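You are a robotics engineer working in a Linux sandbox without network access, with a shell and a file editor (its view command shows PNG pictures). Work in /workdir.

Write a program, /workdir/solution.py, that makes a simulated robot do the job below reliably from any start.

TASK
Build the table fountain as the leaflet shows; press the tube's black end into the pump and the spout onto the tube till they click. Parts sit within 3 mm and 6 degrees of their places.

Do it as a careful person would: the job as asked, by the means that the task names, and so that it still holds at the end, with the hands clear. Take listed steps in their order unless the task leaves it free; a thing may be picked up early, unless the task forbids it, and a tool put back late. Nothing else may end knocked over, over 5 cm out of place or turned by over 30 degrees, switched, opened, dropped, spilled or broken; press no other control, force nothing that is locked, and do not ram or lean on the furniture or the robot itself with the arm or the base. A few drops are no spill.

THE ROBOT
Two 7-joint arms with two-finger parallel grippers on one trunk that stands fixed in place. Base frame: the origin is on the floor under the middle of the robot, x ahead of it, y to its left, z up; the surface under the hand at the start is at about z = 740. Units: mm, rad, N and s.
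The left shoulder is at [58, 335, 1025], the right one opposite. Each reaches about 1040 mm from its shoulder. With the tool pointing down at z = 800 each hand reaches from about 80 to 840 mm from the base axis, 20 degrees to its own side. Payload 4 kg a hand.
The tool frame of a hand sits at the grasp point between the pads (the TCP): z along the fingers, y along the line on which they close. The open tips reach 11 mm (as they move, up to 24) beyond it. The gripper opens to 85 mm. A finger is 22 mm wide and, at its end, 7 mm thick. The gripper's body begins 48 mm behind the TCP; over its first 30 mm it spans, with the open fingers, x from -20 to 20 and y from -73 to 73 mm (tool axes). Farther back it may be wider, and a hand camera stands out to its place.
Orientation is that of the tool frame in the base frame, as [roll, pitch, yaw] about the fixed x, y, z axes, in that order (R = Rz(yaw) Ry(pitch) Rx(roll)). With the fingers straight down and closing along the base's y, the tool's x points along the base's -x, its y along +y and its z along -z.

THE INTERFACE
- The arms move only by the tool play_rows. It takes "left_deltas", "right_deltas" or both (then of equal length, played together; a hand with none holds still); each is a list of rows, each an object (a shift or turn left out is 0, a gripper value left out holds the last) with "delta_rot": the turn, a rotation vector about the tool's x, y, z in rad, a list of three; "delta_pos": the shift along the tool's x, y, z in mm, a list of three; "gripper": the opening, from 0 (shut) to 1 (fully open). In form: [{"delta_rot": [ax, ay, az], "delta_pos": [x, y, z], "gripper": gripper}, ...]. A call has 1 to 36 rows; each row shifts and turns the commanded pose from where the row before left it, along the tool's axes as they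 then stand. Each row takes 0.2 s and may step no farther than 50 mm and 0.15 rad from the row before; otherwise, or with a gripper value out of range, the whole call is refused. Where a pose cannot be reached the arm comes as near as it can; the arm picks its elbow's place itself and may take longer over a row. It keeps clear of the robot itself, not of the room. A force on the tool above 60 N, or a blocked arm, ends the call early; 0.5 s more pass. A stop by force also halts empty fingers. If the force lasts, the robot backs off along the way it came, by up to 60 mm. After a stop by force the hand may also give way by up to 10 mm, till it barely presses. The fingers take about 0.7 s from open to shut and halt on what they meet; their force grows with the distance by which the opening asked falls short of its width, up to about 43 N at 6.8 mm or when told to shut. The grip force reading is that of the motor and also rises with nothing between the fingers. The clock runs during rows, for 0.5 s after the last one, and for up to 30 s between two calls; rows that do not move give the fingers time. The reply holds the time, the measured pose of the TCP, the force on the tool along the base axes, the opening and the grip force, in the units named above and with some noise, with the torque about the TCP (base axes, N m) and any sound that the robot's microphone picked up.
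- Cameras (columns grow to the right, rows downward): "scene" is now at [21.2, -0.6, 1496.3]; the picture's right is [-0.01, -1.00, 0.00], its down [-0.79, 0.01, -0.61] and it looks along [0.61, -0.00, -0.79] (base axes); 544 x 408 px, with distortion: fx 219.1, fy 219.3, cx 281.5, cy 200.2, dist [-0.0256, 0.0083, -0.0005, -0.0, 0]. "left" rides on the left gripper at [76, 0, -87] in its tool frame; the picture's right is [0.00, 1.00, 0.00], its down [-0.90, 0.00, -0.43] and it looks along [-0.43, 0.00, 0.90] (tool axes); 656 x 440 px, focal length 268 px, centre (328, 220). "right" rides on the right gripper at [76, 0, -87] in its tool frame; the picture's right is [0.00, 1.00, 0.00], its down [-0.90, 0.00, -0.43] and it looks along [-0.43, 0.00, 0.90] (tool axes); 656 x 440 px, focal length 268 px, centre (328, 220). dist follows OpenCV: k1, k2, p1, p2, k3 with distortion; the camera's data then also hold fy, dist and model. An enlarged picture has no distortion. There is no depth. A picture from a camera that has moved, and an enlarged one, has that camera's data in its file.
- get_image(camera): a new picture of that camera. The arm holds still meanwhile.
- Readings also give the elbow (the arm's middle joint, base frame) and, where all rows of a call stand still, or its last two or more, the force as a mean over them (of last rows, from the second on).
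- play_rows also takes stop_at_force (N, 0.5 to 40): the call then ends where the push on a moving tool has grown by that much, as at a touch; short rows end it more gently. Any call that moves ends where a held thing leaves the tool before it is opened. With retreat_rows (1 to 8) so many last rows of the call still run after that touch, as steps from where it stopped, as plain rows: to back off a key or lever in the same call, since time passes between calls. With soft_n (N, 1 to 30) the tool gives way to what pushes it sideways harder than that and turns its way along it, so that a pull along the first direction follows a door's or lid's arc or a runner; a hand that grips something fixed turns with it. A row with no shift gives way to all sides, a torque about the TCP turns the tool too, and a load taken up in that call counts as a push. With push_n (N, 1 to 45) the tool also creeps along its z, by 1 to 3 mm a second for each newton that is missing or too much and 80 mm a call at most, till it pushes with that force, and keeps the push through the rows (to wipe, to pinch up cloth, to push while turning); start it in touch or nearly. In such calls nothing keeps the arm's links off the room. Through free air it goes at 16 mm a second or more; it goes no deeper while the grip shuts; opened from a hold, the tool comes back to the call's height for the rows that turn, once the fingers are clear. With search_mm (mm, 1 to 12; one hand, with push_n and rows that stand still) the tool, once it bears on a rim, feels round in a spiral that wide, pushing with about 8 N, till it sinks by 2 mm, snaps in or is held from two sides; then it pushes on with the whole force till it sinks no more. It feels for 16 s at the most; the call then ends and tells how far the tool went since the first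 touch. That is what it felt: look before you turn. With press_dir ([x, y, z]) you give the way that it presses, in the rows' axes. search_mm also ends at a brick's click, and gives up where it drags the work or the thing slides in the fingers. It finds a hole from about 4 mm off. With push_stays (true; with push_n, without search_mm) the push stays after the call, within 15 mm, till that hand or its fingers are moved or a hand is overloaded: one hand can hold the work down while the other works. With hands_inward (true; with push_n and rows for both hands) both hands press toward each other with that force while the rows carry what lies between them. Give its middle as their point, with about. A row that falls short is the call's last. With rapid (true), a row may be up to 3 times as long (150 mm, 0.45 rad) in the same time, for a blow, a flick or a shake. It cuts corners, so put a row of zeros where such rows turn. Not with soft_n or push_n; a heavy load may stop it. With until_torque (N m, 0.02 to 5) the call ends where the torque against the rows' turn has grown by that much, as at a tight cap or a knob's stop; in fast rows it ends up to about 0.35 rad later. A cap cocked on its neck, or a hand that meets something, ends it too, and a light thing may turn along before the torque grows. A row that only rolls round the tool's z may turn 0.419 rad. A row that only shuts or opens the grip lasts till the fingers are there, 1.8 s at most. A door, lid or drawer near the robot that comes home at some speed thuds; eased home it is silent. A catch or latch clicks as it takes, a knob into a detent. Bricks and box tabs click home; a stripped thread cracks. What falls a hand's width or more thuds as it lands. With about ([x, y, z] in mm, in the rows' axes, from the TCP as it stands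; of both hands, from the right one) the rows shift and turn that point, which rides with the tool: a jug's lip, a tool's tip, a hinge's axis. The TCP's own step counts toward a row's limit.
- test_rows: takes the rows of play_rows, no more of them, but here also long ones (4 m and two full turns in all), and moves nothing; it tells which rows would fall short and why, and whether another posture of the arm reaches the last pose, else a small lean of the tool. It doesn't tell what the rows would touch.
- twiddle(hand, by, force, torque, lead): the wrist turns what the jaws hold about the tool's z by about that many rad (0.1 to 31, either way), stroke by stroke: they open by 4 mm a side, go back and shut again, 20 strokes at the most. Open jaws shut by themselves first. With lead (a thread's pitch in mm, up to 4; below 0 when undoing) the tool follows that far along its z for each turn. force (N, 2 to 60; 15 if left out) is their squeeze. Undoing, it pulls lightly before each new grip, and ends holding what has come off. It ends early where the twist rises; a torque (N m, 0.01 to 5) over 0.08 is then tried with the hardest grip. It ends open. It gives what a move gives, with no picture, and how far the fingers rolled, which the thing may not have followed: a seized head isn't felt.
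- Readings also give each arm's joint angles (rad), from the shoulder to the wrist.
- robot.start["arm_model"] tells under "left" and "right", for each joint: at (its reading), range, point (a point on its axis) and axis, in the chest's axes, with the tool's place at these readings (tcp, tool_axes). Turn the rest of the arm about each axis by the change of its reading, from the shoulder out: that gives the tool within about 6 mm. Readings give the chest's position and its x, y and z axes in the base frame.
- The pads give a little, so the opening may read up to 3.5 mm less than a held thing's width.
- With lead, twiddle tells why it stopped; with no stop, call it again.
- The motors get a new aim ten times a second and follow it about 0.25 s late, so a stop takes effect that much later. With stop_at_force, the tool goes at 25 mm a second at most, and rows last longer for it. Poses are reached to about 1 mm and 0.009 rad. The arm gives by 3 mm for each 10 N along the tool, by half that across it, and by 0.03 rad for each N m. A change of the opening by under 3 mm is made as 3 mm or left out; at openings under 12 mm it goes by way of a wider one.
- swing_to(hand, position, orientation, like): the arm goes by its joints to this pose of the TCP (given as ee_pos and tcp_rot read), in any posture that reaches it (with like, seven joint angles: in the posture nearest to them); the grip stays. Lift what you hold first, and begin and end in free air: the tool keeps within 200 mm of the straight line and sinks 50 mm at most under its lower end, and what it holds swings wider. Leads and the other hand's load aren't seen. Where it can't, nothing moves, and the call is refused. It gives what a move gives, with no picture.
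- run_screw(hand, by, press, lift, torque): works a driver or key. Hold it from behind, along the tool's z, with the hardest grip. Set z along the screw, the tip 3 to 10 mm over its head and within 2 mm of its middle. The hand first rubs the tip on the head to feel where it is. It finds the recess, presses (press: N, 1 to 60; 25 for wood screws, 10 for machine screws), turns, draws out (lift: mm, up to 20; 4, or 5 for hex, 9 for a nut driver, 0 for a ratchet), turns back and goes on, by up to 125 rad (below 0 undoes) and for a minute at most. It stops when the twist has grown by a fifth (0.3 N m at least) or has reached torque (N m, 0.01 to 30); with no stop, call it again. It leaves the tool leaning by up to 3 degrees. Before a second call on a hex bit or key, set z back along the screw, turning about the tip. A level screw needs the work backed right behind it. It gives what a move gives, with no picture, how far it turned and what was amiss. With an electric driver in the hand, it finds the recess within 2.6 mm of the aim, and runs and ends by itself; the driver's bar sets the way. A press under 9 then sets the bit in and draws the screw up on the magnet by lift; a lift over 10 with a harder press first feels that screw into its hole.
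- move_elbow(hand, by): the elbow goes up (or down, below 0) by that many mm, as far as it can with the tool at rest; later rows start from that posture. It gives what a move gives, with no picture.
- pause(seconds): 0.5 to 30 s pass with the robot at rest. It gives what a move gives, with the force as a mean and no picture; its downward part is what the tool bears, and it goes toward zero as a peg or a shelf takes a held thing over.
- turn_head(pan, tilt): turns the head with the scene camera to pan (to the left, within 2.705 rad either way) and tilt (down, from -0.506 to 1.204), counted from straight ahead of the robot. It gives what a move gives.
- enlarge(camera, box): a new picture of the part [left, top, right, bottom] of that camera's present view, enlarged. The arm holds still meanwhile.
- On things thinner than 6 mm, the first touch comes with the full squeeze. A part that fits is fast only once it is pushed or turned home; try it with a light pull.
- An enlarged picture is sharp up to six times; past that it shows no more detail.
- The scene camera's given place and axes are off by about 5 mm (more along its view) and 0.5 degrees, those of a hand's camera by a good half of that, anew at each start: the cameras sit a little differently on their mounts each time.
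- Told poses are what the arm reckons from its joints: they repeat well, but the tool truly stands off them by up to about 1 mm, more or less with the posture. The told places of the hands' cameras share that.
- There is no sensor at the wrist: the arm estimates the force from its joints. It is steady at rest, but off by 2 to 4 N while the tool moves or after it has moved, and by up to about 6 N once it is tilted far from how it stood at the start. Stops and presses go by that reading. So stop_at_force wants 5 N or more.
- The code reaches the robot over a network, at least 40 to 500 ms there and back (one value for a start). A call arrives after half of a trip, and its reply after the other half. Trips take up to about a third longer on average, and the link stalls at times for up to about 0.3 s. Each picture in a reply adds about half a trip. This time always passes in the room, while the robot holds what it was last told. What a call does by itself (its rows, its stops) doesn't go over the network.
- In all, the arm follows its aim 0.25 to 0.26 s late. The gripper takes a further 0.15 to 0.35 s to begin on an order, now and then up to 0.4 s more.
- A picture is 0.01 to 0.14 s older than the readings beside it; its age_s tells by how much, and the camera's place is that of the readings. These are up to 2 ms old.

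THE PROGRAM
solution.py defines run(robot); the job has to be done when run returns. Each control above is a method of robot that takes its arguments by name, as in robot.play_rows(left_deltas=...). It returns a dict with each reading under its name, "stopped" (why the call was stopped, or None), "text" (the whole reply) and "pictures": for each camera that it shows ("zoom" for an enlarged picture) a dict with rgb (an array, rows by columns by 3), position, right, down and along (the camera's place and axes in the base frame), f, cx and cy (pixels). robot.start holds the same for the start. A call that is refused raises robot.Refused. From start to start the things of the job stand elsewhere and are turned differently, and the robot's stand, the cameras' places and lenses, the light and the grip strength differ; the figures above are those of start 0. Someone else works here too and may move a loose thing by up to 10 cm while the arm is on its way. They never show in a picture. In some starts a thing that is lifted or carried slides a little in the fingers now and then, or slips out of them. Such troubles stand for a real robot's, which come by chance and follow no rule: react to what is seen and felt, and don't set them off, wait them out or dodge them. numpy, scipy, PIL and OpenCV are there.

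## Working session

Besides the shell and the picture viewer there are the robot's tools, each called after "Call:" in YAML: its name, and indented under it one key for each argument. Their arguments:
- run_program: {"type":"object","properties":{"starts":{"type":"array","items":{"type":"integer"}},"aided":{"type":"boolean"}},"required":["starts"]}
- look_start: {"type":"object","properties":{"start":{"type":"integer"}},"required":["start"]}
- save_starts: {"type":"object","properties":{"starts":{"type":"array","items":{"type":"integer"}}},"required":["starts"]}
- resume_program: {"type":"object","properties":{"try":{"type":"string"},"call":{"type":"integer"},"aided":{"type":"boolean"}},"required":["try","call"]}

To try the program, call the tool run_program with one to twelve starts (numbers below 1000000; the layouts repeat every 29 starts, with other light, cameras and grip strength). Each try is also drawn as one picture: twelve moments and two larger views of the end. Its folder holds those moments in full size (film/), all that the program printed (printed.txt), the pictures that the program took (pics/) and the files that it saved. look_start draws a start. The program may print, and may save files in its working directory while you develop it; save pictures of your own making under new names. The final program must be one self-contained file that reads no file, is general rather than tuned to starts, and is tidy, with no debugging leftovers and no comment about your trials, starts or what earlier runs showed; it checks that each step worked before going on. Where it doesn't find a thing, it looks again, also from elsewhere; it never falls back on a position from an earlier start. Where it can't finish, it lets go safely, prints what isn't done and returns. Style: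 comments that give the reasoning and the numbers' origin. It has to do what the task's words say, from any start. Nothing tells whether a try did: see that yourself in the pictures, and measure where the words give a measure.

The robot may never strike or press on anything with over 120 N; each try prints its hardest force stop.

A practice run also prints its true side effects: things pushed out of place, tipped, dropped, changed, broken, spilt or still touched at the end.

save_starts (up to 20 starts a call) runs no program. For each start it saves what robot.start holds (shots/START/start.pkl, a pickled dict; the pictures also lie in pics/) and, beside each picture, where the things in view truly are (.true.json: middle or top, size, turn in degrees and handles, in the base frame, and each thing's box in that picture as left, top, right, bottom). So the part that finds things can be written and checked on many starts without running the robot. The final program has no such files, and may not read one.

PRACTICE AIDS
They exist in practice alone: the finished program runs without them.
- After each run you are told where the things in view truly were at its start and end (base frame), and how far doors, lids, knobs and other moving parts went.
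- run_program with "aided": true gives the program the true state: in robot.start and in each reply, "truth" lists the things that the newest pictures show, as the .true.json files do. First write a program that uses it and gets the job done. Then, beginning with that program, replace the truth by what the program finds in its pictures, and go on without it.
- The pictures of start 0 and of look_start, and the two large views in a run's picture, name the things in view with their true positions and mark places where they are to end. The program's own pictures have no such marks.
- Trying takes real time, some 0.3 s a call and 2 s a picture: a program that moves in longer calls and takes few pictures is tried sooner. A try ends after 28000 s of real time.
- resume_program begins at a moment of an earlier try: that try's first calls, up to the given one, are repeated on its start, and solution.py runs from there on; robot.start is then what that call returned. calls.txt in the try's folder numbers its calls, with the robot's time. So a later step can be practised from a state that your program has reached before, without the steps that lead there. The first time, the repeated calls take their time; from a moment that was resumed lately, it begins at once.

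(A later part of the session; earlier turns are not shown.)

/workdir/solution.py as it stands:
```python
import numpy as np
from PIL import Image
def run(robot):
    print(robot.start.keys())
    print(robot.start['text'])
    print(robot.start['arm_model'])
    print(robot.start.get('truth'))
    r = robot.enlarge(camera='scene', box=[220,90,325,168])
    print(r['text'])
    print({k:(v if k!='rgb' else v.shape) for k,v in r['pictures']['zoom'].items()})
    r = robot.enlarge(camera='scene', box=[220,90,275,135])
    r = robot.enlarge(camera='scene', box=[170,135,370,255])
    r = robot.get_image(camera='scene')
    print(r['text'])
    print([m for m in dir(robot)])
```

View /tmp/ov0.png

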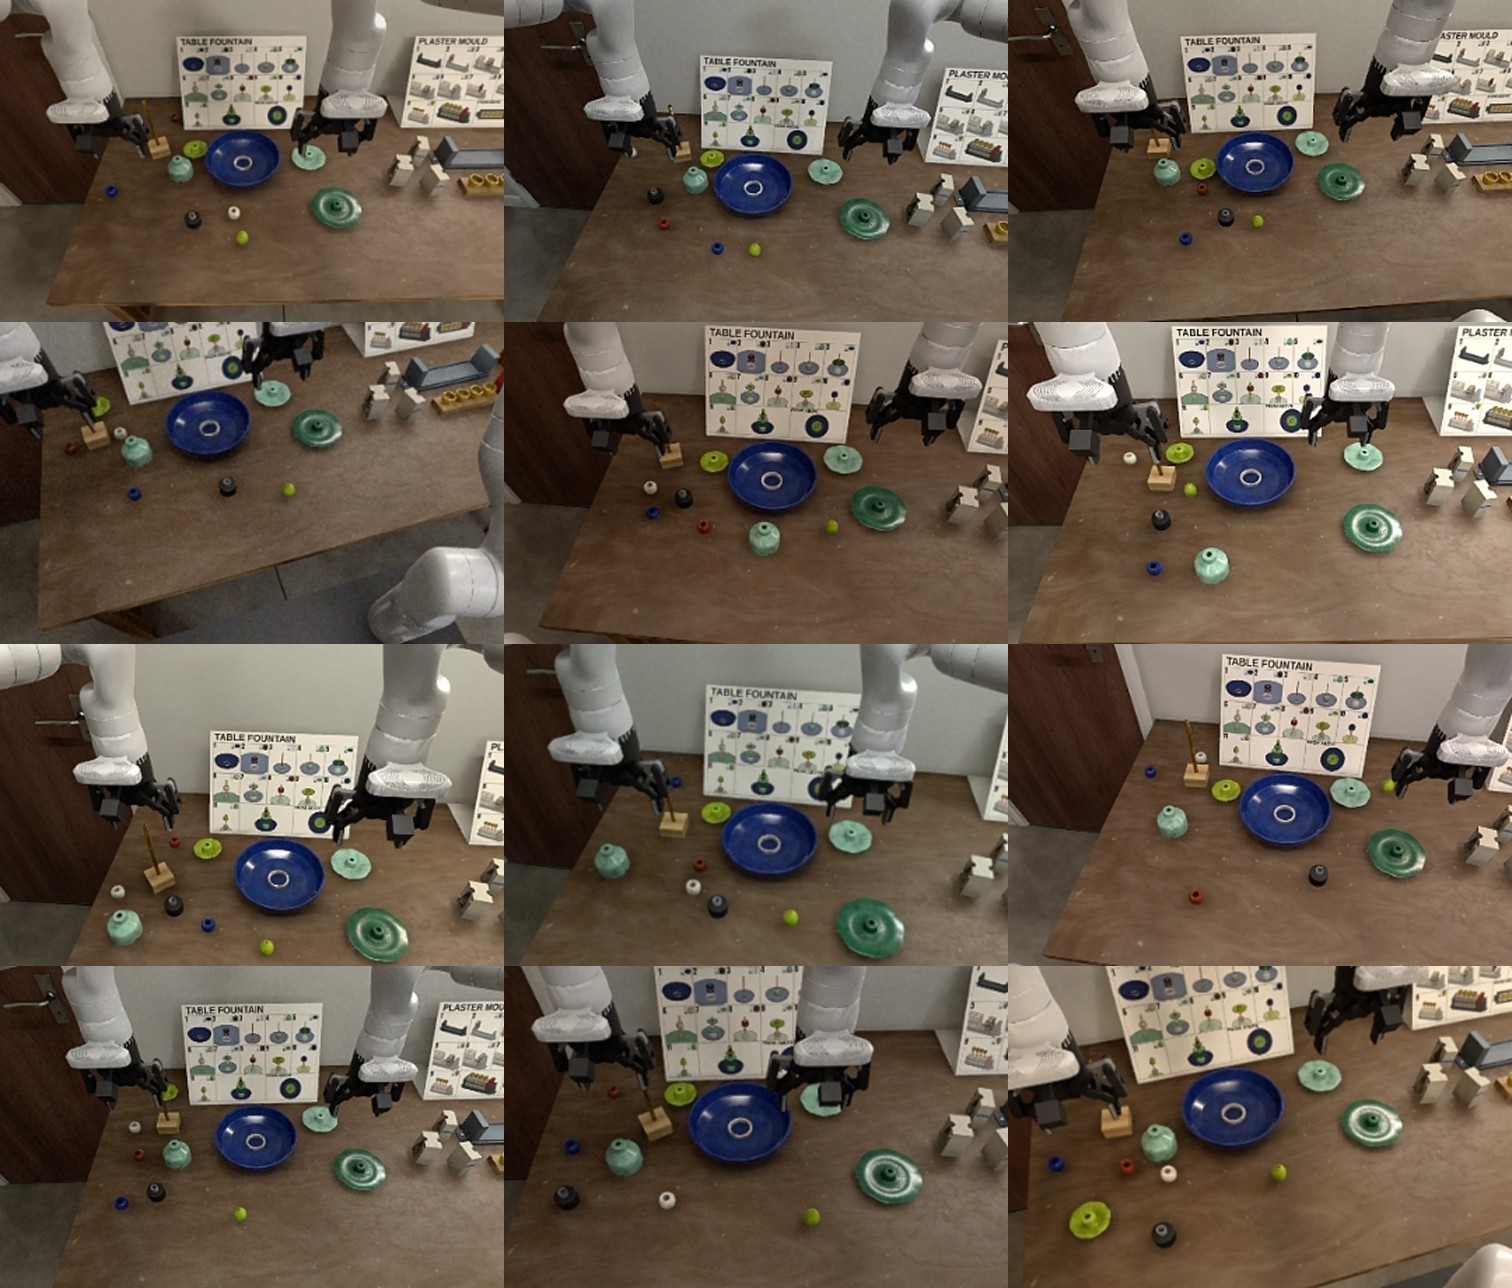

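```bash
mkdir -p /workdir/dev && cd /workdir && cat > dev/base.py <<'EOF'
import numpy as np, time, json
from scipy.spatial.transform import Rotation as Rot

def frame(az, tilt):
    """tool z leans by tilt from straight down toward azimuth az; the camera (tool +x) is on top"""
    c, s = np.cos(tilt), np.sin(tilt)
    z = np.array([s*np.cos(az), s*np.sin(az), -c]); x = np.array([c*np.cos(az), c*np.sin(az), s])
    return np.column_stack([x, np.cross(z, x), z])

class Arm:
    def __init__(s, robot, name, st):
        s.robot, s.name, s.st = robot, name, st
    @property
    def p(s): return np.array(s.st['r'][s.name+'_ee_pos'], float)
    @property
    def R(s): return Rot.from_euler('xyz', s.st['r'][s.name+'_tcp_rot']).as_matrix()
    @property
    def q(s): return np.array(s.st['r'][s.name+'_joint angles'], float)
    def rows(s, p1, R1, step=40, rstep=0.13):
        p0, R0 = s.p, s.R
        w = Rot.from_matrix(R0.T@R1).as_rotvec()
        n = int(max(1, np.ceil(np.linalg.norm(p1-p0)/step), np.ceil(np.linalg.norm(w)/rstep)))
        out = []
        for k in range(n):
            Rk = R0@Rot.from_rotvec(w*k/n).as_matrix()
            out.append({'delta_pos': (Rk.T@(p1-p0)/n).tolist(), 'delta_rot': (w/n).tolist()})
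        return out
    def play(s, rows, **kw):
        for i in range(0, len(rows), 36):
            r = s.robot.play_rows(**{s.name+'_deltas': rows[i:i+36]}, **kw)
            s.st['r'] = r
            if r['stopped']: print('STOPPED', r['stopped']); break
        return r
    def go(s, p1, R1=None, step=40, grip=None, **kw):
        R1 = s.R if R1 is None else R1
        p1 = np.array(p1, float)
        rows = s.rows(p1, R1, step)
        if grip is not None: rows[0]['gripper'] = grip
        r = s.play(rows, **kw)
        print(s.name, 'go', np.round(p1,1), 'err', np.round(s.p-p1,1), 'rot', np.round(Rot.from_matrix(R1.T@s.R).as_rotvec(),3), 'q', s.q, 'el', r[s.name+'_elbow'], 'F', r[s.name+'_wrist_force'], 'clock', r['clock'])
        return r
    def swing(s, p1, R1, like=None):
        kw = {} if like is None else {'like': list(map(float, like))}
        r = s.robot.swing_to(hand=s.name, position=list(map(float,p1)), orientation=Rot.from_matrix(R1).as_euler('xyz').tolist(), **kw)
        s.st['r'] = r
        print(s.name, 'swing', np.round(p1,1), 'err', np.round(s.p-p1,1), 'q', s.q, 'el', r[s.name+'_elbow'], 'clock', r['clock'])
        return r
    def grip(s, mm):
        return s.play([{'gripper': float(np.clip(mm/85,0,1))}])

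def project(pic, P):
    d = np.asarray(P, float)-pic['position']
    z = d@pic['along']
    return np.stack([pic['cx']+pic['f']*(d@pic['right'])/z, pic['cy']+pic['f']*(d@pic['down'])/z], -1)

def zoom(robot, cam, pic, P, k=4):
    u, v = project(pic, P); h, w = pic['rgb'].shape[:2]
    a, b = w/k/2, h/k/2
    u = np.clip(u, a, w-a); v = np.clip(v, b, h-b)
    return robot.enlarge(camera=cam, box=[float(u-a), float(v-b), float(u+a), float(v+b)])['pictures']['zoom']
EOF
cat > dev/e1.py <<'EOF'
def run(robot):
    st = {'r': robot.start}
    L, Rr = Arm(robot,'left',st), Arm(robot,'right',st)
    T = {t['name']: np.array(t['centre']) for t in robot.start['truth']}
    D = np.radians
    t0=time.time()
    r = L.swing([400,300,1050], frame(D(-20), D(60)))
    print(r['text'])
    r = Rr.swing([350,-150,1050], frame(D(90), D(90)))
    r = Rr.go([330,50,1080], frame(D(90), D(90)))
    print(r['text']); print(r['pictures'].keys())
    r = L.go([400,300,1050], frame(D(0), D(60)))
    robot.get_image(camera='scene')
    robot.get_image(camera='right')
    pic = robot.get_image(camera='right')['pictures']['right']
    zoom(robot,'right',pic,L.p+L.R@[20,0,-70],2)
    L.grip(26)
    zoom(robot,'right',pic,L.p+L.R@[20,0,-70],2)
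    robot.get_image(camera='left')
    L.grip(85)
    Rr.go([330,-250,1080], frame(D(60), D(90)))
    # side views
    for name, az, dist in [('cordless fountain pump',-30,90),('pump cover',-30,110),('white glazed bead',-60,70),('bud spout',-60,70)]:
        c = T[name]
        Rm = frame(D(az), D(65))
        p = c - dist*np.array([np.cos(D(az)), np.sin(D(az)), 0]); p[2] = 830
        L.go([p[0],p[1],900], Rm); L.go(p, Rm)
        pic = robot.get_image(camera='left')['pictures']['left']
        zoom(robot,'left',pic,c,4)
    print(time.time()-t0)
EOF
cat dev/base.py dev/e1.py > solution.py
```

```text
(no output)
```

Call:
run_program:
  starts: [0]
  aided: true

```text
start 0: the program crashed; ended at 0 s after 1 calls; force stops 0; side effects: none; picture: runs/003_start0/film.png
truly, at the start (base frame, mm): cordless fountain pump middle [470.0, 156.0, 761.0], turned 94.0 degrees; pump cover middle [652.0, 216.0, 774.0], turned -85.0 degrees; large fountain dish middle [511.0, -250.0, 753.0], turned -100.0 degrees; white glazed bead middle [493.0, 45.0, 752.0], turned -11.0 degrees; middle fountain dish middle [706.0, -195.0, 753.0], turned -85.0 degrees; brown glazed bead middle [907.0, 270.0, 752.0], turned -127.0 degrees; small fountain dish middle [748.0, 179.0, 753.0], turned -90.0 degrees; blue glazed bead middle [574.0, 413.0, 752.0], turned 9.0 degrees; brass riser tube middle [748.0, 299.0, 847.0], turned 112.0 degrees; bud spout middle [414.0, 20.0, 758.0], turned -133.0 degrees; tube block middle [748.0, 299.0, 757.0], turned -68.0 degrees; fountain basin middle [680.0, 20.0, 765.0], turned -90.0 degrees
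truly, at the end (base frame, mm): cordless fountain pump middle [470.0, 156.0, 761.0], turned 94.0 degrees; pump cover middle [652.0, 216.0, 774.0], turned -85.0 degrees; large fountain dish middle [511.0, -250.0, 753.0], turned -100.0 degrees; white glazed bead middle [493.0, 45.0, 752.0], turned -11.0 degrees; middle fountain dish middle [706.0, -195.0, 753.0], turned -85.0 degrees; brown glazed bead middle [907.0, 270.0, 752.0], turned -127.0 degrees; small fountain dish middle [748.0, 179.0, 753.0], turned -90.0 degrees; blue glazed bead middle [574.0, 413.0, 752.0], turned 9.0 degrees; brass riser tube middle [748.0, 299.0, 847.0], turned 112.0 degrees; bud spout middle [414.0, 20.0, 758.0], turned -133.0 degrees; tube block middle [748.0, 299.0, 757.0], turned -68.0 degrees; fountain basin middle [680.0, 20.0, 765.0], turned -90.0 degrees
Traceback (most recent call last):
  File "solution.py", line 67, in run
    r = L.swing([400,300,1050], frame(D(-20), D(60)))
  File "solution.py", line 44, in swing
    r = s.robot.swing_to(hand=s.name, position=list(map(float,p1)), orientation=Rot.from_matrix(R1).as_euler('xyz').tolist(), **kw)
Refused: it found no way there; nothing moved
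```

```bash
cd /workdir && cat > dev/kin.py <<'EOF'
class Kin:
    def __init__(s, model, chest_p, chest_axes):
        A = np.array(chest_axes, float).T; c = np.array(chest_p, float)
        s.at = np.array(model['at']); s.range = np.array(model['range'])
        s.pt = np.array(model['point'])@A.T + c
        s.ax = np.array(model['axis'])@A.T; s.ax /= np.linalg.norm(s.ax, axis=1)[:,None]
        s.tcp = A@np.array(model['tcp'])+c
        s.R0 = Rot.from_matrix(A@np.array(model['tool_axes']).T).as_matrix()
    def fk(s, q):
        R, t = np.eye(3), np.zeros(3); P = np.zeros((7,3)); W = np.zeros((7,3))
        Rs = Rot.from_rotvec(s.ax*(q-s.at)[:,None]).as_matrix()
        for i in range(7):
            P[i] = R@s.pt[i]+t; W[i] = R@s.ax[i]
            R = R@Rs[i]; t = P[i]-R@s.pt[i]
        return R@s.tcp+t, R@s.R0, P, W
    def ik(s, p, R, q, iters=60, pref=None):
        q = np.array(q, float)
        for it in range(iters):
            p0, R0, P, W = s.fk(q)
            e = np.r_[(p-p0)/300, Rot.from_matrix(R@R0.T).as_rotvec()]
            if np.linalg.norm(e) < 1e-3 and (pref is None or it > 25): return q
            J = np.vstack([np.cross(W, p0-P).T/300, W.T])
            Ji = J.T@np.linalg.inv(J@J.T+1e-3*np.eye(6))
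            dq = Ji@e
            if pref is not None: dq += (np.eye(7)-Ji@J)@(pref-q)*0.3*(it<=25)
            dq *= min(1, 0.3/np.abs(dq).max())
            q = np.clip(q+dq, s.range[:,0], s.range[:,1])
        return None
EOF
cat > /tmp/k1.py <<'EOF'
exec(open('dev/base.py').read()); exec(open('dev/kin.py').read())
import pickle
np.set_printoptions(precision=2, suppress=True, linewidth=150)
d = pickle.load(open('shots/0/start.pkl','rb'))
K = {h: Kin(d['arm_model'][h], d['chest position'], d['chest axes']) for h in ('left','right')}
for h in K:
    print(K[h].fk(np.zeros(7)))
D=np.radians
for p,az,t in [((650,0,1050),-30,60),((650,0,820),-30,60),((650,0,820),-70,60),((650,0,820),-30,0),((400,150,755),-90,60),((400,150,755),-40,60),((350,180,755),-90,60),((450,380,755),-60,60),((450,380,755),60,60),((450,380,755),0,60),((900,270,755),0,60),((900,270,755),0,25),((900,270,755),0,15)]:
    for pref in ([0,0.6,0,1.8,0,0,-1.57],[0,0.6,0,1.8,0,0,1.57],[0,0.6,0,1.8,0,0,0]):
        pref=np.array(pref)
        q=K['left'].ik(np.array(p,float),frame(D(az),D(t)),pref,pref=pref)
        print(p,az,t,q, None if q is None else K['left'].fk(q)[2][3])
EOF
python3 /tmp/k1.py
```

```text
(array([  60.14,  328.66, 2069.2 ]), array([[-1.,  0.,  0.],
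       [-0., -1., -0.],
       [ 0., -0.,  1.]]), array([[  60.1 ,  330.1 ,  896.2 ],
       [  60.1 ,  335.45, 1024.6 ],
       [  60.14,  341.79, 1234.97],
       [  60.14,  335.44, 1445.36],
       [  60.13,  329.07, 1653.7 ],
       [  60.15,  328.82, 1759.7 ],
       [  60.17,  328.7 , 1927.2 ]]), array([[ 0.,  0., -1.],
       [ 0.,  1.,  0.],
       [ 0.,  0.,  1.],
       [-0.,  1.,  0.],
       [ 0., -0.,  1.],
       [-0.,  1.,  0.],
       [ 0., -0.,  1.]]))
(array([  60.29, -328.55, 2069.21]), array([[-1.,  0.,  0.],
       [-0., -1., -0.],
       [ 0., -0.,  1.]]), array([[  60.1 , -329.9 ,  896.2 ],
       [  60.11, -335.31, 1024.6 ],
       [  60.16, -341.65, 1234.99],
       [  60.18, -335.25, 1445.38],
       [  60.2 , -328.82, 1653.73],
       [  60.21, -328.69, 1759.71],
       [  60.26, -328.55, 1927.21]]), array([[ 0.,  0.,  1.],
       [-0.,  1.,  0.],
       [-0., -0., -1.],
       [-0.,  1., -0.],
       [-0., -0., -1.],
       [-0.,  1.,  0.],
       [-0.,  0., -1.]]))
(650, 0, 1050) -30 60 [ 0.69  0.42  0.26  1.87  0.55 -0.22 -0.59] [ 196.4   224.9  1408.57]
(650, 0, 1050) -30 60 [ 0.17  0.46 -0.45  1.85 -0.66 -0.24  0.78] [ 243.04  304.61 1402.71]
(650, 0, 1050) -30 60 [ 0.43  0.42 -0.09  1.86 -0.04 -0.19  0.08] [ 216.99  263.13 1409.27]
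(650, 0, 820) -30 60 [ 0.77  0.95  0.39  2.    0.2  -0.84 -0.42] [ 310.11   94.47 1267.61]
(650, 0, 820) -30 60 [ 0.08  1.05 -0.62  1.97 -0.23 -0.87  0.67] [ 423.07  308.54 1236.46]
(650, 0, 820) -30 60 [ 0.41  0.92 -0.12  1.98 -0.02 -0.81  0.12] [ 369.42  199.99 1278.5 ]
(650, 0, 820) -70 60 [ 0.15  1.   -0.    1.64  1.4  -0.88 -0.57] [ 411.29  281.43 1251.24]
(650, 0, 820) -70 60 [-0.4   1.34 -1.05  1.62 -0.18  0.11  1.57] [ 432.81  497.39 1125.79]
(650, 0, 820) -70 60 [-0.43  1.4  -1.13  1.62  0.56  0.13  0.89] [ 432.5   509.87 1103.03]
(650, 0, 820) -30 0 [ 0.42  1.11 -0.27  0.75  0.25  1.3  -0.09] [ 405.67  179.93 1211.97]
(650, 0, 820) -30 0 [ 0.57  1.09  0.18  0.76 -0.17  1.29  0.09] [ 378.96  133.63 1216.42]
(650, 0, 820) -30 0 [ 0.49  1.1  -0.05  0.76  0.04  1.29 -0.  ] [ 392.26  157.53 1216.84]
(400, 150, 755) -90 60 [-0.37  1.09 -0.15  2.12  1.85 -0.9   0.03] [ 405.69  469.9  1219.78]
(400, 150, 755) -90 60 [-0.9   1.43 -0.92  2.1  -0.03  0.3   2.02] [ 312.61  660.42 1089.83]
(400, 150, 755) -90 60 [-0.98  1.55 -1.07  2.1   0.59  0.36  1.42] [ 288.77  683.24 1036.79]
(400, 150, 755) -40 60 None None
(400, 150, 755) -40 60 None None
(400, 150, 755) -40 60 None None
(350, 180, 755) -90 60 [-0.52  1.11 -0.17  2.24  1.91 -0.83  0.16] [ 383.68  521.58 1213.56]
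(350, 180, 755) -90 60 [-1.03  1.42 -0.87  2.22  0.03  0.29  2.06] [ 267.25  690.12 1092.38]
(350, 180, 755) -90 60 [-1.11  1.54 -1.02  2.22  0.63  0.36  1.46] [ 238.34  711.02 1040.97]
(450, 380, 755) -60 60 [-0.81  1.08  0.04  2.03  1.88 -1.09 -0.02] [ 312.41  601.52 1223.94]
(450, 380, 755) -60 60 [-1.43  1.37 -0.87  2.01 -0.17  0.44  2.16] [ 110.98  738.71 1111.62]
(450, 380, 755) -60 60 [-0.72  1.08  0.16  2.04  1.83 -1.19  0.01] [ 337.24  578.03 1221.56]
(450, 380, 755) 60 60 [ 1.33  1.43  0.98  2.26 -0.1   0.07 -1.8 ] [ 167.61  -73.5  1076.43]
(450, 380, 755) 60 60 [ 0.69  1.09  0.09  2.24 -1.56 -0.96 -0.22] [ 352.55   97.33 1217.89]
(450, 380, 755) 60 60 [ 0.69  1.09  0.09  2.24 -1.56 -0.95 -0.22] [ 351.92   96.49 1217.82]
(450, 380, 755) 0 60 None None
(450, 380, 755) 0 60 None None
(450, 380, 755) 0 60 None None
(900, 270, 755) 0 60 [ 0.41  1.29  0.59  1.33  0.24 -0.45 -0.81] [ 435.39  176.09 1136.55]
(900, 270, 755) 0 60 [-0.13  1.29 -0.45  1.3  -0.43 -0.55  0.75] [ 459.25  387.69 1144.79]
(900, 270, 755) 0 60 [ 0.15  1.22  0.08  1.31 -0.15 -0.44  0.  ] [ 452.27  277.39 1167.76]
(900, 270, 755) 0 25 [ 0.05  1.34 -0.15  0.51  0.22  0.86 -0.16] [ 469.61  314.43 1120.14]
(900, 270, 755) 0 25 [ 0.14  1.34  0.24  0.52 -0.24  0.86 -0.01] [ 466.68  279.98 1120.8 ]
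(900, 270, 755) 0 25 [ 0.09  1.34  0.05  0.51 -0.01  0.86 -0.09] [ 468.13  297.34 1122.1 ]
(900, 270, 755) 0 15 None None
(900, 270, 755) 0 15 None None
(900, 270, 755) 0 15 None None
```

```bash
cd /workdir && cat > dev/e1.py <<'EOF'
def run(robot):
    st = {'r': robot.start}
    L, Rr = Arm(robot,'left',st), Arm(robot,'right',st)
    T = {t['name']: np.array(t['centre']) for t in robot.start['truth']}
    D = np.radians
    t0=time.time()
    print(robot.test_rows(left_deltas=L.rows(np.array([400,300,1050.]), frame(D(-20), D(60)))))
    print(robot.test_rows(left_deltas=L.rows(np.array([600,200,1080.]), frame(D(-20), D(60)))))
    r = L.swing([600,200,1080], frame(D(0), D(60)), like=[0.3,0.4,0,1.9,0,-0.2,0])
    print(r['text'])
    r = Rr.swing([480,-100,1100], frame(D(70), D(75)), like=[0.3,0.4,0,1.9,0,-0.2,0])
    r = Rr.go([520,-20,1100], frame(D(90), D(75)))
    print(r['text']); print(r['pictures'].keys())
    robot.get_image(camera='scene')
    pic = robot.get_image(camera='right')['pictures']['right']
    zoom(robot,'right',pic,L.p+L.R@[20,0,-70],2)
    L.grip(26)
    zoom(robot,'right',pic,L.p+L.R@[20,0,-70],2)
    robot.get_image(camera='left')
    L.grip(85)
    Rr.go([500,-250,1080], frame(D(60), D(60)))
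    # side views
    for name, az, dist in [('cordless fountain pump',-80,90),('white glazed bead',-80,70),('bud spout',-80,70),('pump cover',-20,110),]:
        c = T[name]
        Rm = frame(D(az), D(70))
        p = c - dist*np.array([np.cos(D(az)), np.sin(D(az)), 0]); p[2] = 830
        L.go([p[0],p[1],1000], Rm); L.go(p, Rm)
        pic = robot.get_image(camera='left')['pictures']['left']
        zoom(robot,'left',pic,c,4)
    print(time.time()-t0)
EOF
cat dev/base.py dev/e1.py > solution.py
```

```text
(no output)
```

Call:
run_program:
  starts: [0]
  aided: true

```text
start 0: the program ran to its end; ended at 41 s after 29 calls; force stops 0; side effects: none; picture: runs/004_start0/film.png
truly, at the start (base frame, mm): cordless fountain pump middle [470.0, 156.0, 761.0], turned 94.0 degrees; pump cover middle [652.0, 216.0, 774.0], turned -85.0 degrees; large fountain dish middle [511.0, -250.0, 753.0], turned -100.0 degrees; white glazed bead middle [493.0, 45.0, 752.0], turned -11.0 degrees; middle fountain dish middle [706.0, -195.0, 753.0], turned -85.0 degrees; brown glazed bead middle [907.0, 270.0, 752.0], turned -127.0 degrees; small fountain dish middle [748.0, 179.0, 753.0], turned -90.0 degrees; blue glazed bead middle [574.0, 413.0, 752.0], turned 9.0 degrees; brass riser tube middle [748.0, 299.0, 847.0], turned 112.0 degrees; bud spout middle [414.0, 20.0, 758.0], turned -133.0 degrees; tube block middle [748.0, 299.0, 757.0], turned -68.0 degrees; fountain basin middle [680.0, 20.0, 765.0], turned -90.0 degrees
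truly, at the end (base frame, mm): cordless fountain pump middle [470.0, 156.0, 761.0], turned 94.0 degrees; pump cover middle [652.0, 216.0, 774.0], turned -85.0 degrees; large fountain dish middle [511.0, -250.0, 753.0], turned -100.0 degrees; white glazed bead middle [493.0, 45.0, 752.0], turned -11.0 degrees; middle fountain dish middle [706.0, -195.0, 753.0], turned -85.0 degrees; brown glazed bead middle [907.0, 270.0, 752.0], turned -127.0 degrees; small fountain dish middle [748.0, 179.0, 753.0], turned -90.0 degrees; blue glazed bead middle [574.0, 413.0, 752.0], turned 9.0 degrees; brass riser tube middle [748.0, 299.0, 847.0], turned 112.0 degrees; bud spout middle [414.0, 20.0, 758.0], turned -133.0 degrees; fountain basin middle [680.0, 20.0, 765.0], turned -90.0 degrees; tube block middle [748.0, 299.0, 757.0], turned -68.0 degrees; middle mould piece middle [620.0, -458.0, 779.0], turned 80.0 degrees; keyed mould end middle [580.0, -552.0, 779.0], turned -80.0 degrees
00.1, 1079.8]
left_tcp_rot: [3.14, -1.049, 0.002]
left_wrist_force: [-0.9, -0.8, -2.6]
left_wrist_torque: [0.29, -0.25, -0.05]
left_grip_width: 85.2
left_grip_force: 0.1
left_joint angles: [1.208, 0.192, 0.895, 2.157, -0.995, -0.237, 0.686]
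left_elbow: [96.9, 253.2, 1437.1]
right_ee_pos: [519.3, -19.9, 1100.3]
right_tcp_rot: [-3.129, -1.304, 1.566]
right_wrist_force: [-2.4, -1.3, 0.0]
right_wrist_torque: [0.02, -0.34, -0.46]
right_grip_width: 85.2
right_grip_force: 0.0
right_joint angles: [0.36, 0.583, 0.508, 1.728, 1.618, -1.634, -0.871]
right_elbow: [281.0, -252.9, 1374.2]
right joints allow a turn about the tool's z of: [2.094, -3.84]
chest position: [0.2, 0.1, 1024.6]
chest axes: [[1.0, 0.0, -0.0001], [0.0, 1.0, 0.0], [0.0001, 0.0, 1.0]]
head pan, tilt: [-0.009, 0.909]
dict_keys([])
right go [ 500. -250. 1080.] err [0.2 0.8 0.4] rot [-0.003 -0.     0.001] q [ 0.197  0.284  0.82   2.042  1.864 -1.428 -0.895] el [182.0, -313.0, 1427.0] F [-2.8, -1.0, 0.3] clock 24.5
left go [ 454.4  244.6 1000. ] err [0.  0.4 0. ] rot [ 0.002  0.    -0.006] q [-0.518  0.59   0.019  2.002  2.047 -1.459 -0.517] el [261.1, 451.0, 1374.0] F [-0.3, 0.8, 1.0] clock 28.8
left go [454.4 244.6 830. ] err [0.6 0.1 0.4] rot [-0.001  0.002  0.008] q [-0.532  1.012 -0.002  1.995  1.969 -1.271 -0.124] el [365.1, 515.8, 1248.0] F [-1.1, 1.6, -0.7] clock 30.4
left go [ 480.8  113.9 1000. ] err [ 0.4 -0.5 -0.2] rot [-0.002 -0.011 -0.003] q [-0.274  0.564 -0.12   2.061  1.791 -1.206 -0.564] el [274.0, 396.0, 1381.0] F [-1.2, 3.3, -0.1] clock 32.4
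left go [480.8 113.9 830. ] err [ 0.8 -1.9 -0.3] rot [-0.002  0.009  0.006] q [-0.271  1.023 -0.113  2.058  1.642 -1.138 -0.07 ] el [404.0, 431.1, 1245.0] F [-1.9, 1.6, 0.0] clock 34.0
left go [ 401.8   88.9 1000. ] err [ 0.3 -0.1  0.2] rot [ 0.006 -0.004 -0.004] q [-0.298  0.468 -0.183  2.33   1.684 -1.148 -0.384] el [238.9, 391.0, 1400.9] F [-1.4, 1.3, -0.5] clock 35.8
left go [401.8  88.9 830. ] err [-0.2 -0.1 -0.2] rot [-0.007  0.008  0.003] q [-0.253  1.04  -0.119  2.313  1.499 -1.133  0.227] el [409.0, 425.9, 1239.0] F [-0.5, 0.1, 1.3] clock 37.3
left go [ 548.6  253.6 1000. ] err [-69.6 -78.5 -80.4] rot [-0.472 -0.003  0.176] q [-0.942  1.073 -0.998  2.529  0.555 -0.66   0.827] el [269.1, 632.0, 1230.9] F [-2.3, 0.7, -1.7] clock 40.2
left go [548.6 253.6 830. ] err [-67.3 -76.7  87.7] rot [-0.463 -0.003  0.172] q [-0.955  1.101 -1.023  2.527  0.506 -0.653  0.883] el [268.1, 639.1, 1220.0] F [-1.5, -0.7, -2.3] clock 41.0
25.272870302200317
```

```bash
cd /workdir; cat runs/004*/printed.txt | cut -c1-600; ls runs/004*/pics
```

```text
{'stopped': None, 'text': 'left hand would fall short: row 21, 22 (row 21: joint 4 at its end (1 is at the shoulder); short by 4.0 mm and 0.122 rad; no clear posture reaches the last pose from here; it does with the tool turned by [-0.122, 0.052, -0.227] rad about the base axes)', 'left hand would fall short': 'row 21, 22 (row 21: joint 4 at its end (1 is at the shoulder); short by 4.0 mm and 0.122 rad; no clear posture reaches the last pose from here; it does with the tool turned by [-0.122, 0.052, -0.227] rad about the base axes)', 'truth': [{'name': 'cordless fountain pump', 'centre': [470.
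{'stopped': None, 'text': 'every row is in reach', 'every row is in reach': '', 'truth': [{'name': 'cordless fountain pump', 'centre': [470.0, 156.0, 761.0], 'size': [44.0, 44.0, 42.0], 'yaw': 94.0, 'tilt': 0, 'foot_top_z': [740.0, 782.0]}, {'name': 'pump cover', 'centre': [652.0, 216.0, 774.0], 'size': [74.0, 74.0, 68.0], 'yaw': -85.0, 'tilt': 0, 'foot_top_z': [740.0, 808.0]}, {'name': 'large fountain dish', 'centre': [511.0, -250.0, 753.0], 'size': [140.0, 140.0, 26.0], 'yaw': -100.0, 'tilt': 0, 'foot_top_z': [740.0, 766.0]}, {'name': 'white glazed bead', 'centre': [493.0, 45.0, 752.0], 'siz
left swing [ 600  200 1080] err [-0.3 -0.2 -0.2] q [ 1.21   0.192  0.895  2.157 -0.995 -0.237  0.686] el [96.9, 253.2, 1437.1] clock 6.8
clock: 6.8
left_ee_pos: [599.7, 199.8, 1079.8]
left_tcp_rot: [3.138, -1.049, 0.004]
left_wrist_force: [-0.8, -1.5, 0.0]
left_wrist_torque: [0.18, 0.06, -0.08]
left_grip_width: 85.2
left_grip_force: 0.0
left_joint angles: [1.21, 0.192, 0.895, 2.157, -0.995, -0.237, 0.686]
left_elbow: [96.9, 253.2, 1437.1]
right_ee_pos: [434.2, -151.4, 1063.5]
right_tcp_rot: [-3.142, 0.0, 3.141]
right_wrist_force: [-0.6, -1.0, 0.8]
right_wrist_torque: [0.2, -0.12, 0.02]
right_grip_width: 85.2
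right_grip_force: 0.1
right_joint angles: [-0.075, 0.335, -0.728, 1.487, 0.223, 1.405, 2.48]
right_elbow: [193.0, -347.2, 1424.0]
chest position: [0.1, 0.1, 1024.6]
chest axes: [[1.0, 0.0, 0.0], [0.0, 1.0, 0.0], [0.0, 0.0, 1.0]]
head pan, tilt: [-0.009, 0.909]
right swing [ 480 -100 1100] err [ 0.2 -0.1  0. ] q [ 0.318  0.339  0.607  2.178  1.552 -1.466 -0.702] el [198.1, -291.0, 1420.1] clock 16.7
right go [ 520.  -20. 1100.] err [-0.7  0.1  0.3] rot [ 0.008 -0.005  0.001] q [ 0.36   0.583  0.508  1.728  1.618 -1.634 -0.871] el [281.0, -252.9, 1374.2] F [-2.4, -1.3, 0.0] clock 17.9
clock: 17.9
left_ee_pos: [599.8, 200.1, 1079.8]
left_tcp_rot: [3.14, -1.049, 0.002]
left_wrist_force: [-0.9, -0.8, -2.6]
left_wrist_torque: [0.29, -0.25, -0.05]
left_grip_width: 85.2
left_grip_force: 0.1
left_joint angles: [1.208, 0.192, 0.895, 2.157, -0.995, -0.237, 0.686]
left_elbow: [96.9, 253.2, 1437.1]
right_ee_pos: [519.3, -19.9, 1100.3]
right_tcp_rot: [-3.129, -1.304, 1.566]
right_wrist_force: [-2.4, -1.3, 0.0]
right_wrist_torque: [0.02, -0.34, -0.46]
right_grip_width: 85.2
right_grip_force: 0.0
right_joint angles: [0.36, 0.583, 0.508, 1.728, 1.618, -1.634, -0.871]
right_elbow: [281.0, -252.9, 1374.2]
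right joints allow a turn about the tool's z of: [2.094, -3.84]
chest position: [0.2, 0.1, 1024.6]
chest axes: [[1.0, 0.0, -0.0001], [0.0, 1.0, 0.0], [0.0001, 0.0, 1.0]]
head pan, tilt: [-0.009, 0.909]
dict_keys([])
right go [ 500. -250. 1080.] err [0.2 0.8 0.4] rot [-0.003 -0.     0.001] q [ 0.197  0.284  0.82   2.042  1.864 -1.428 -0.895] el [182.0, -313.0, 1427.0] F [-2.8, -1.0, 0.3] clock 24.5
left go [ 454.4  244.6 1000. ] err [0.  0.4 0. ] rot [ 0.002  0.    -0.006] q [-0.518  0.59   0.019  2.002  2.047 -1.459 -0.517] el [261.1, 451.0, 1374.0] F [-0.3, 0.8, 1.0] clock 28.8
left go [454.4 244.6 830. ] err [0.6 0.1 0.4] rot [-0.001  0.002  0.008] q [-0.532  1.012 -0.002  1.995  1.969 -1.271 -0.124] el [365.1, 515.8, 1248.0] F [-1.1, 1.6, -0.7] clock 30.4
left go [ 480.8  113.9 1000. ] err [ 0.4 -0.5 -0.2] rot [-0.002 -0.011 -0.003] q [-0.274  0.564 -0.12   2.061  1.791 -1.206 -0.564] el [274.0, 396.0, 1381.0] F [-1.2, 3.3, -0.1] clock 32.4
left go [480.8 113.9 830. ] err [ 0.8 -1.9 -0.3] rot [-0.002  0.009  0.006] q [-0.271  1.023 -0.113  2.058  1.642 -1.138 -0.07 ] el [404.0, 431.1, 1245.0] F [-1.9, 1.6, 0.0] clock 34.0
left go [ 401.8   88.9 1000. ] err [ 0.3 -0.1  0.2] rot [ 0.006 -0.004 -0.004] q [-0.298  0.468 -0.183  2.33   1.684 -1.148 -0.384] el [238.9, 391.0, 1400.9] F [-1.4, 1.3, -0.5] clock 35.8
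left go [401.8  88.9 830. ] err [-0.2 -0.1 -0.2] rot [-0.007  0.008  0.003] q [-0.253  1.04  -0.119  2.313  1.499 -1.133  0.227] el [409.0, 425.9, 1239.0] F [-0.5, 0.1, 1.3] clock 37.3
left go [ 548.6  253.6 1000. ] err [-69.6 -78.5 -80.4] rot [-0.472 -0.003  0.176] q [-0.942  1.073 -0.998  2.529  0.555 -0.66   0.827] el [269.1, 632.0, 1230.9] F [-2.3, 0.7, -1.7] clock 40.2
left go [548.6 253.6 830. ] err [-67.3 -76.7  87.7] rot [-0.463 -0.003  0.172] q [-0.955  1.101 -1.023  2.527  0.506 -0.653  0.883] el [268.1, 639.1, 1220.0] F [-1.5, -0.7, -2.3] clock 41.0
25.272870302200317
000_left.json
000_left.png
000_right.json
000_right.png
000_scene.json
000_scene.png
008_scene.json
008_scene.png
009_right.json
009_right.png
010_zoom.json
010_zoom.png
012_zoom.json
012_zoom.png
013_left.json
013_left.png
020_left.json
020_left.png
021_zoom.json
021_zoom.png
024_left.json
024_left.png
025_zoom.json
025_zoom.png
029_left.json
029_left.png
030_zoom.json
030_zoom.png
034_left.json
034_left.png
035_zoom.json
035_zoom.png
```

```bash
cd /workdir; cat > dev/mont.py <<'EOF'
import sys, cv2, numpy as np, os
out, cols, scale = sys.argv[1], int(sys.argv[2]), float(sys.argv[3])
ims=[]
for f in sys.argv[4:]:
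    im=cv2.imread(f); im=cv2.resize(im,None,fx=scale,fy=scale,interpolation=cv2.INTER_AREA if scale<1 else cv2.INTER_CUBIC)
    cv2.putText(im,os.path.basename(f)[:-4],(3,14),0,0.45,(0,255,255),1); ims.append(im)
h=max(i.shape[0] for i in ims); w=max(i.shape[1] for i in ims)
rows=(len(ims)+cols-1)//cols
M=np.zeros((rows*h,cols*w,3),np.uint8)
for k,i in enumerate(ims): M[k//cols*h:k//cols*h+i.shape[0],k%cols*w:k%cols*w+i.shape[1]]=i
cv2.imwrite(out,M)
EOF
cd runs/004*/pics; python3 /workdir/dev/mont.py /tmp/m.png 2 1 009_right.png 010_zoom.png 012_zoom.png 013_left.png; python3 /workdir/dev/mont.py /tmp/m2.png 2 1 020_left.png 021_zoom.png 025_zoom.png 030_zoom.png
```

```text
(no output)
```

View /tmp/m.png

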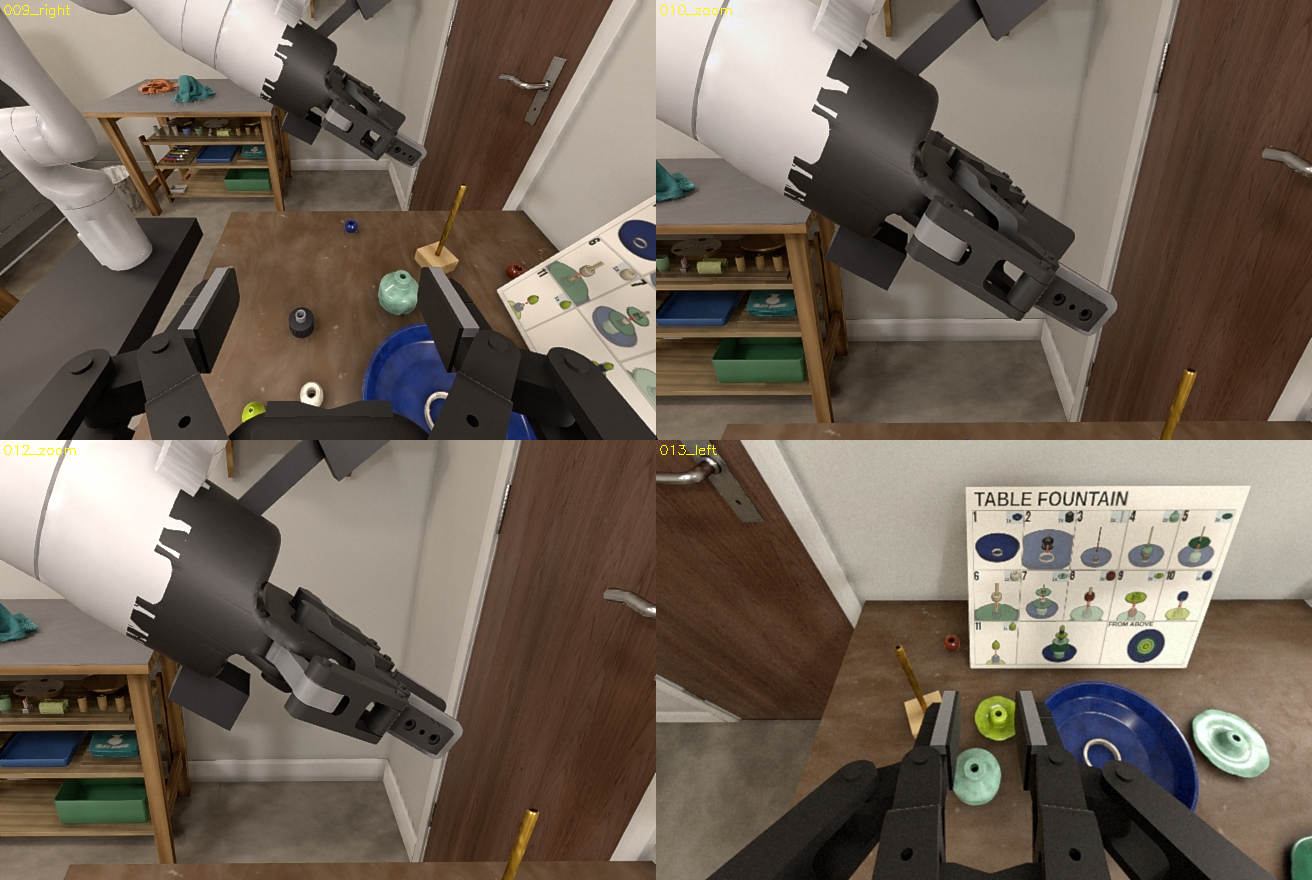

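View /tmp/m2.png

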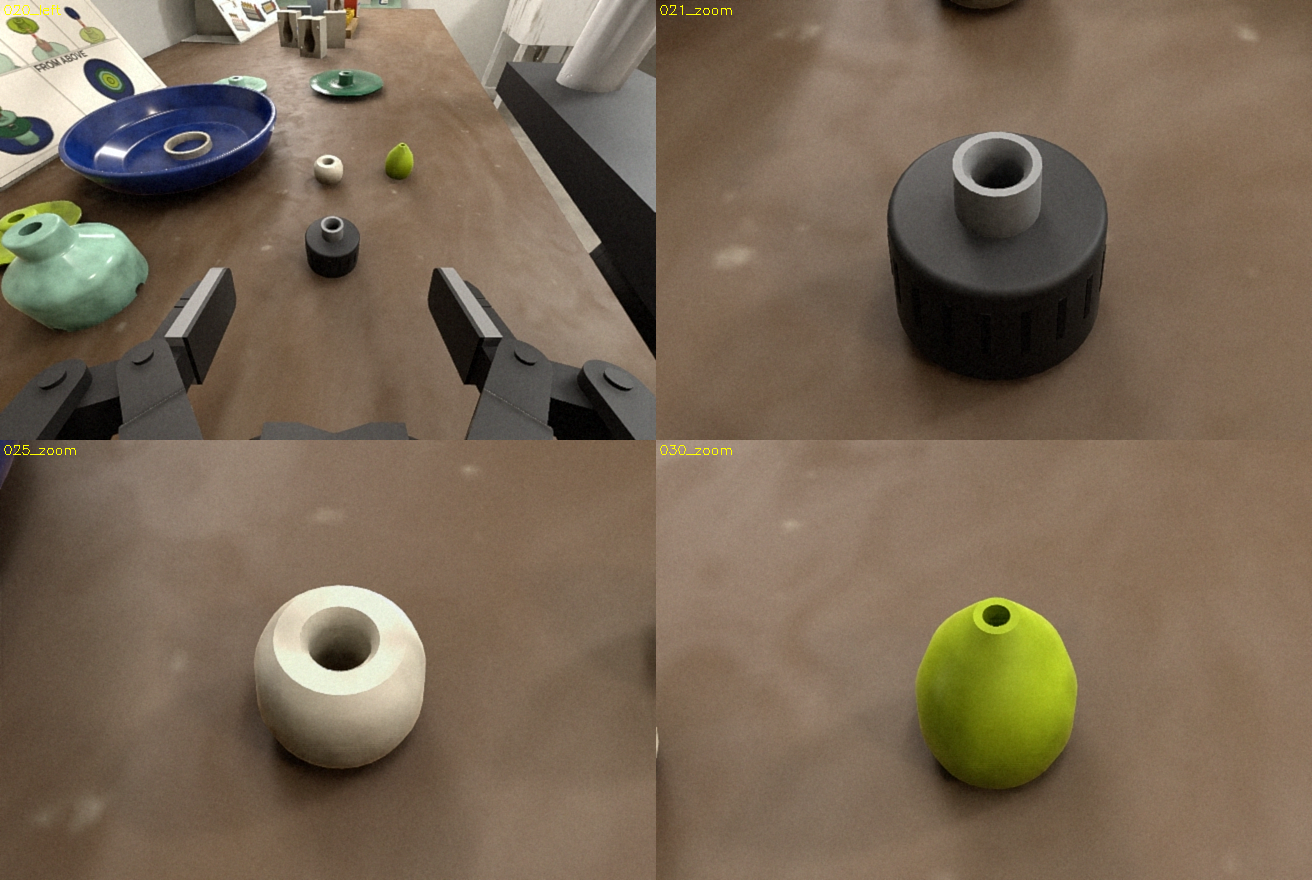

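```bash
cd /workdir; cat > dev/util.py <<'EOF'
import json, cv2, numpy as np
from scipy.spatial.transform import Rotation as Rot
def load(f):
    f=f[:-4] if f.endswith('.png') else f
    d=json.load(open(f+'.json'))
    for k in ('position','right','down','along'): d[k]=np.array(d[k],float)
    d['rgb']=cv2.imread(f+'.png')[:,:,::-1].copy()
    return d
def proj(pic,P):
    d=np.asarray(P,float)-pic['position']; z=d@pic['along']
    return np.stack([pic['cx']+pic['f']*(d@pic['right'])/z, pic['cy']+pic.get('fy',pic['f'])*(d@pic['down'])/z],-1)
def plane_view(pic,o,ex,ey,xr,yr,s,grid=10):
    xs=np.arange(xr[0],xr[1],1/s); ys=np.arange(yr[1],yr[0],-1/s)
    X,Y=np.meshgrid(xs,ys); P=np.asarray(o)+X[...,None]*np.asarray(ex)+Y[...,None]*np.asarray(ey)
    uv=proj(pic,P).astype(np.float32)
    im=cv2.remap(pic['rgb'],uv[...,0],uv[...,1],cv2.INTER_CUBIC)[:,:,::-1].copy()
    ov=im.copy()
    for x in np.arange(np.ceil(xr[0]/grid)*grid,xr[1],grid):
        u=int(round((x-xr[0])*s)); cv2.line(ov,(u,0),(u,im.shape[0]),(0,255,255) if x else (0,0,255),1); cv2.putText(im,str(int(x)),(u+1,10),0,0.33,(255,255,0),1);cv2.putText(ov,str(int(x)),(u+1,10),0,0.33,(255,255,0),1)
    for y in np.arange(np.ceil(yr[0]/grid)*grid,yr[1],grid):
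        v=int(round((yr[1]-y)*s)); cv2.line(ov,(0,v),(im.shape[1],v),(0,255,255) if y else (0,0,255),1); cv2.putText(im,str(int(y)),(1,v-1),0,0.33,(255,255,0),1);cv2.putText(ov,str(int(y)),(1,v-1),0,0.33,(255,255,0),1)
    return cv2.addWeighted(im,0.7,ov,0.3,0)
EOF
cat > dev/e2.py <<'EOF'
def run(robot):
    st = {'r': robot.start}
    L, Rr = Arm(robot,'left',st), Arm(robot,'right',st)
    T = {t['name']: np.array(t['centre']) for t in robot.start['truth']}
    D = np.radians
    r = L.swing([620,200,1050], frame(D(0), D(60)), like=[0.3,0.4,0,1.9,0,-0.2,0])
    r = Rr.swing([520,-150,1080], frame(D(80), D(90)), like=[0.3,0.4,0,1.9,0,-0.2,0])
    r = Rr.go([540,-120,1080], frame(D(90), D(100)))
    pic = robot.get_image(camera='right')['pictures']['right']
    print('LP', L.p, L.R)
    zoom(robot,'right',pic,L.p+L.R@[20,0,-90],2.2)
    L.grip(26)
    zoom(robot,'right',pic,L.p+L.R@[20,0,-90],2.2)
    L.grip(85)
    Rr.go([500,-250,1080], frame(D(60), D(60)))
    L.go([700,400,1050], frame(D(-20), D(60)))
    # low side views with the camera underneath
    def low(az,tilt): return frame(D(az)+np.pi, -D(tilt))
    def view(A, name, az, dist, z=830, tilt=70, k=4, under=False):
        c = T[name]
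        Rm = frame(D(az), D(tilt))
        p = c - dist*np.array([np.cos(D(az)), np.sin(D(az)), 0]); p[2] = z
        A.go([p[0],p[1],1020], Rm); A.go(p, Rm)
        pic = robot.get_image(camera=A.name)['pictures'][A.name]
        zoom(robot,A.name,pic,c,k)
        A.go([p[0],p[1],1020], Rm)
        return pic
    view(Rr,'large fountain dish',70,130,800,80,2.5)
    view(Rr,'large fountain dish',70,0,900,30,2.)
    view(Rr,'middle fountain dish',20,110,820,80,3)
    pic=view(Rr,'fountain basin',45,170,830,75,1.5)
    view(Rr,'fountain basin',45,0,880,40,4)
    Rr.go([500,-250,1080], frame(D(60), D(60)))
    view(L,'pump cover',-50,120,830,80,3)
    view(L,'pump cover',-50,0,900,40,3)
    pic=view(L,'small fountain dish',-10,80,860,70,4)
    L.go([680,310,1020], frame(D(-10),D(70)))
    pic = robot.get_image(camera='left')['pictures']['left']
    zoom(robot,'left',pic,T['brass riser tube']+[0,0,101],6)
    zoom(robot,'left',pic,T['tube block'],6)
EOF
cat dev/base.py dev/e2.py > solution.py
```

```text
(no output)
```

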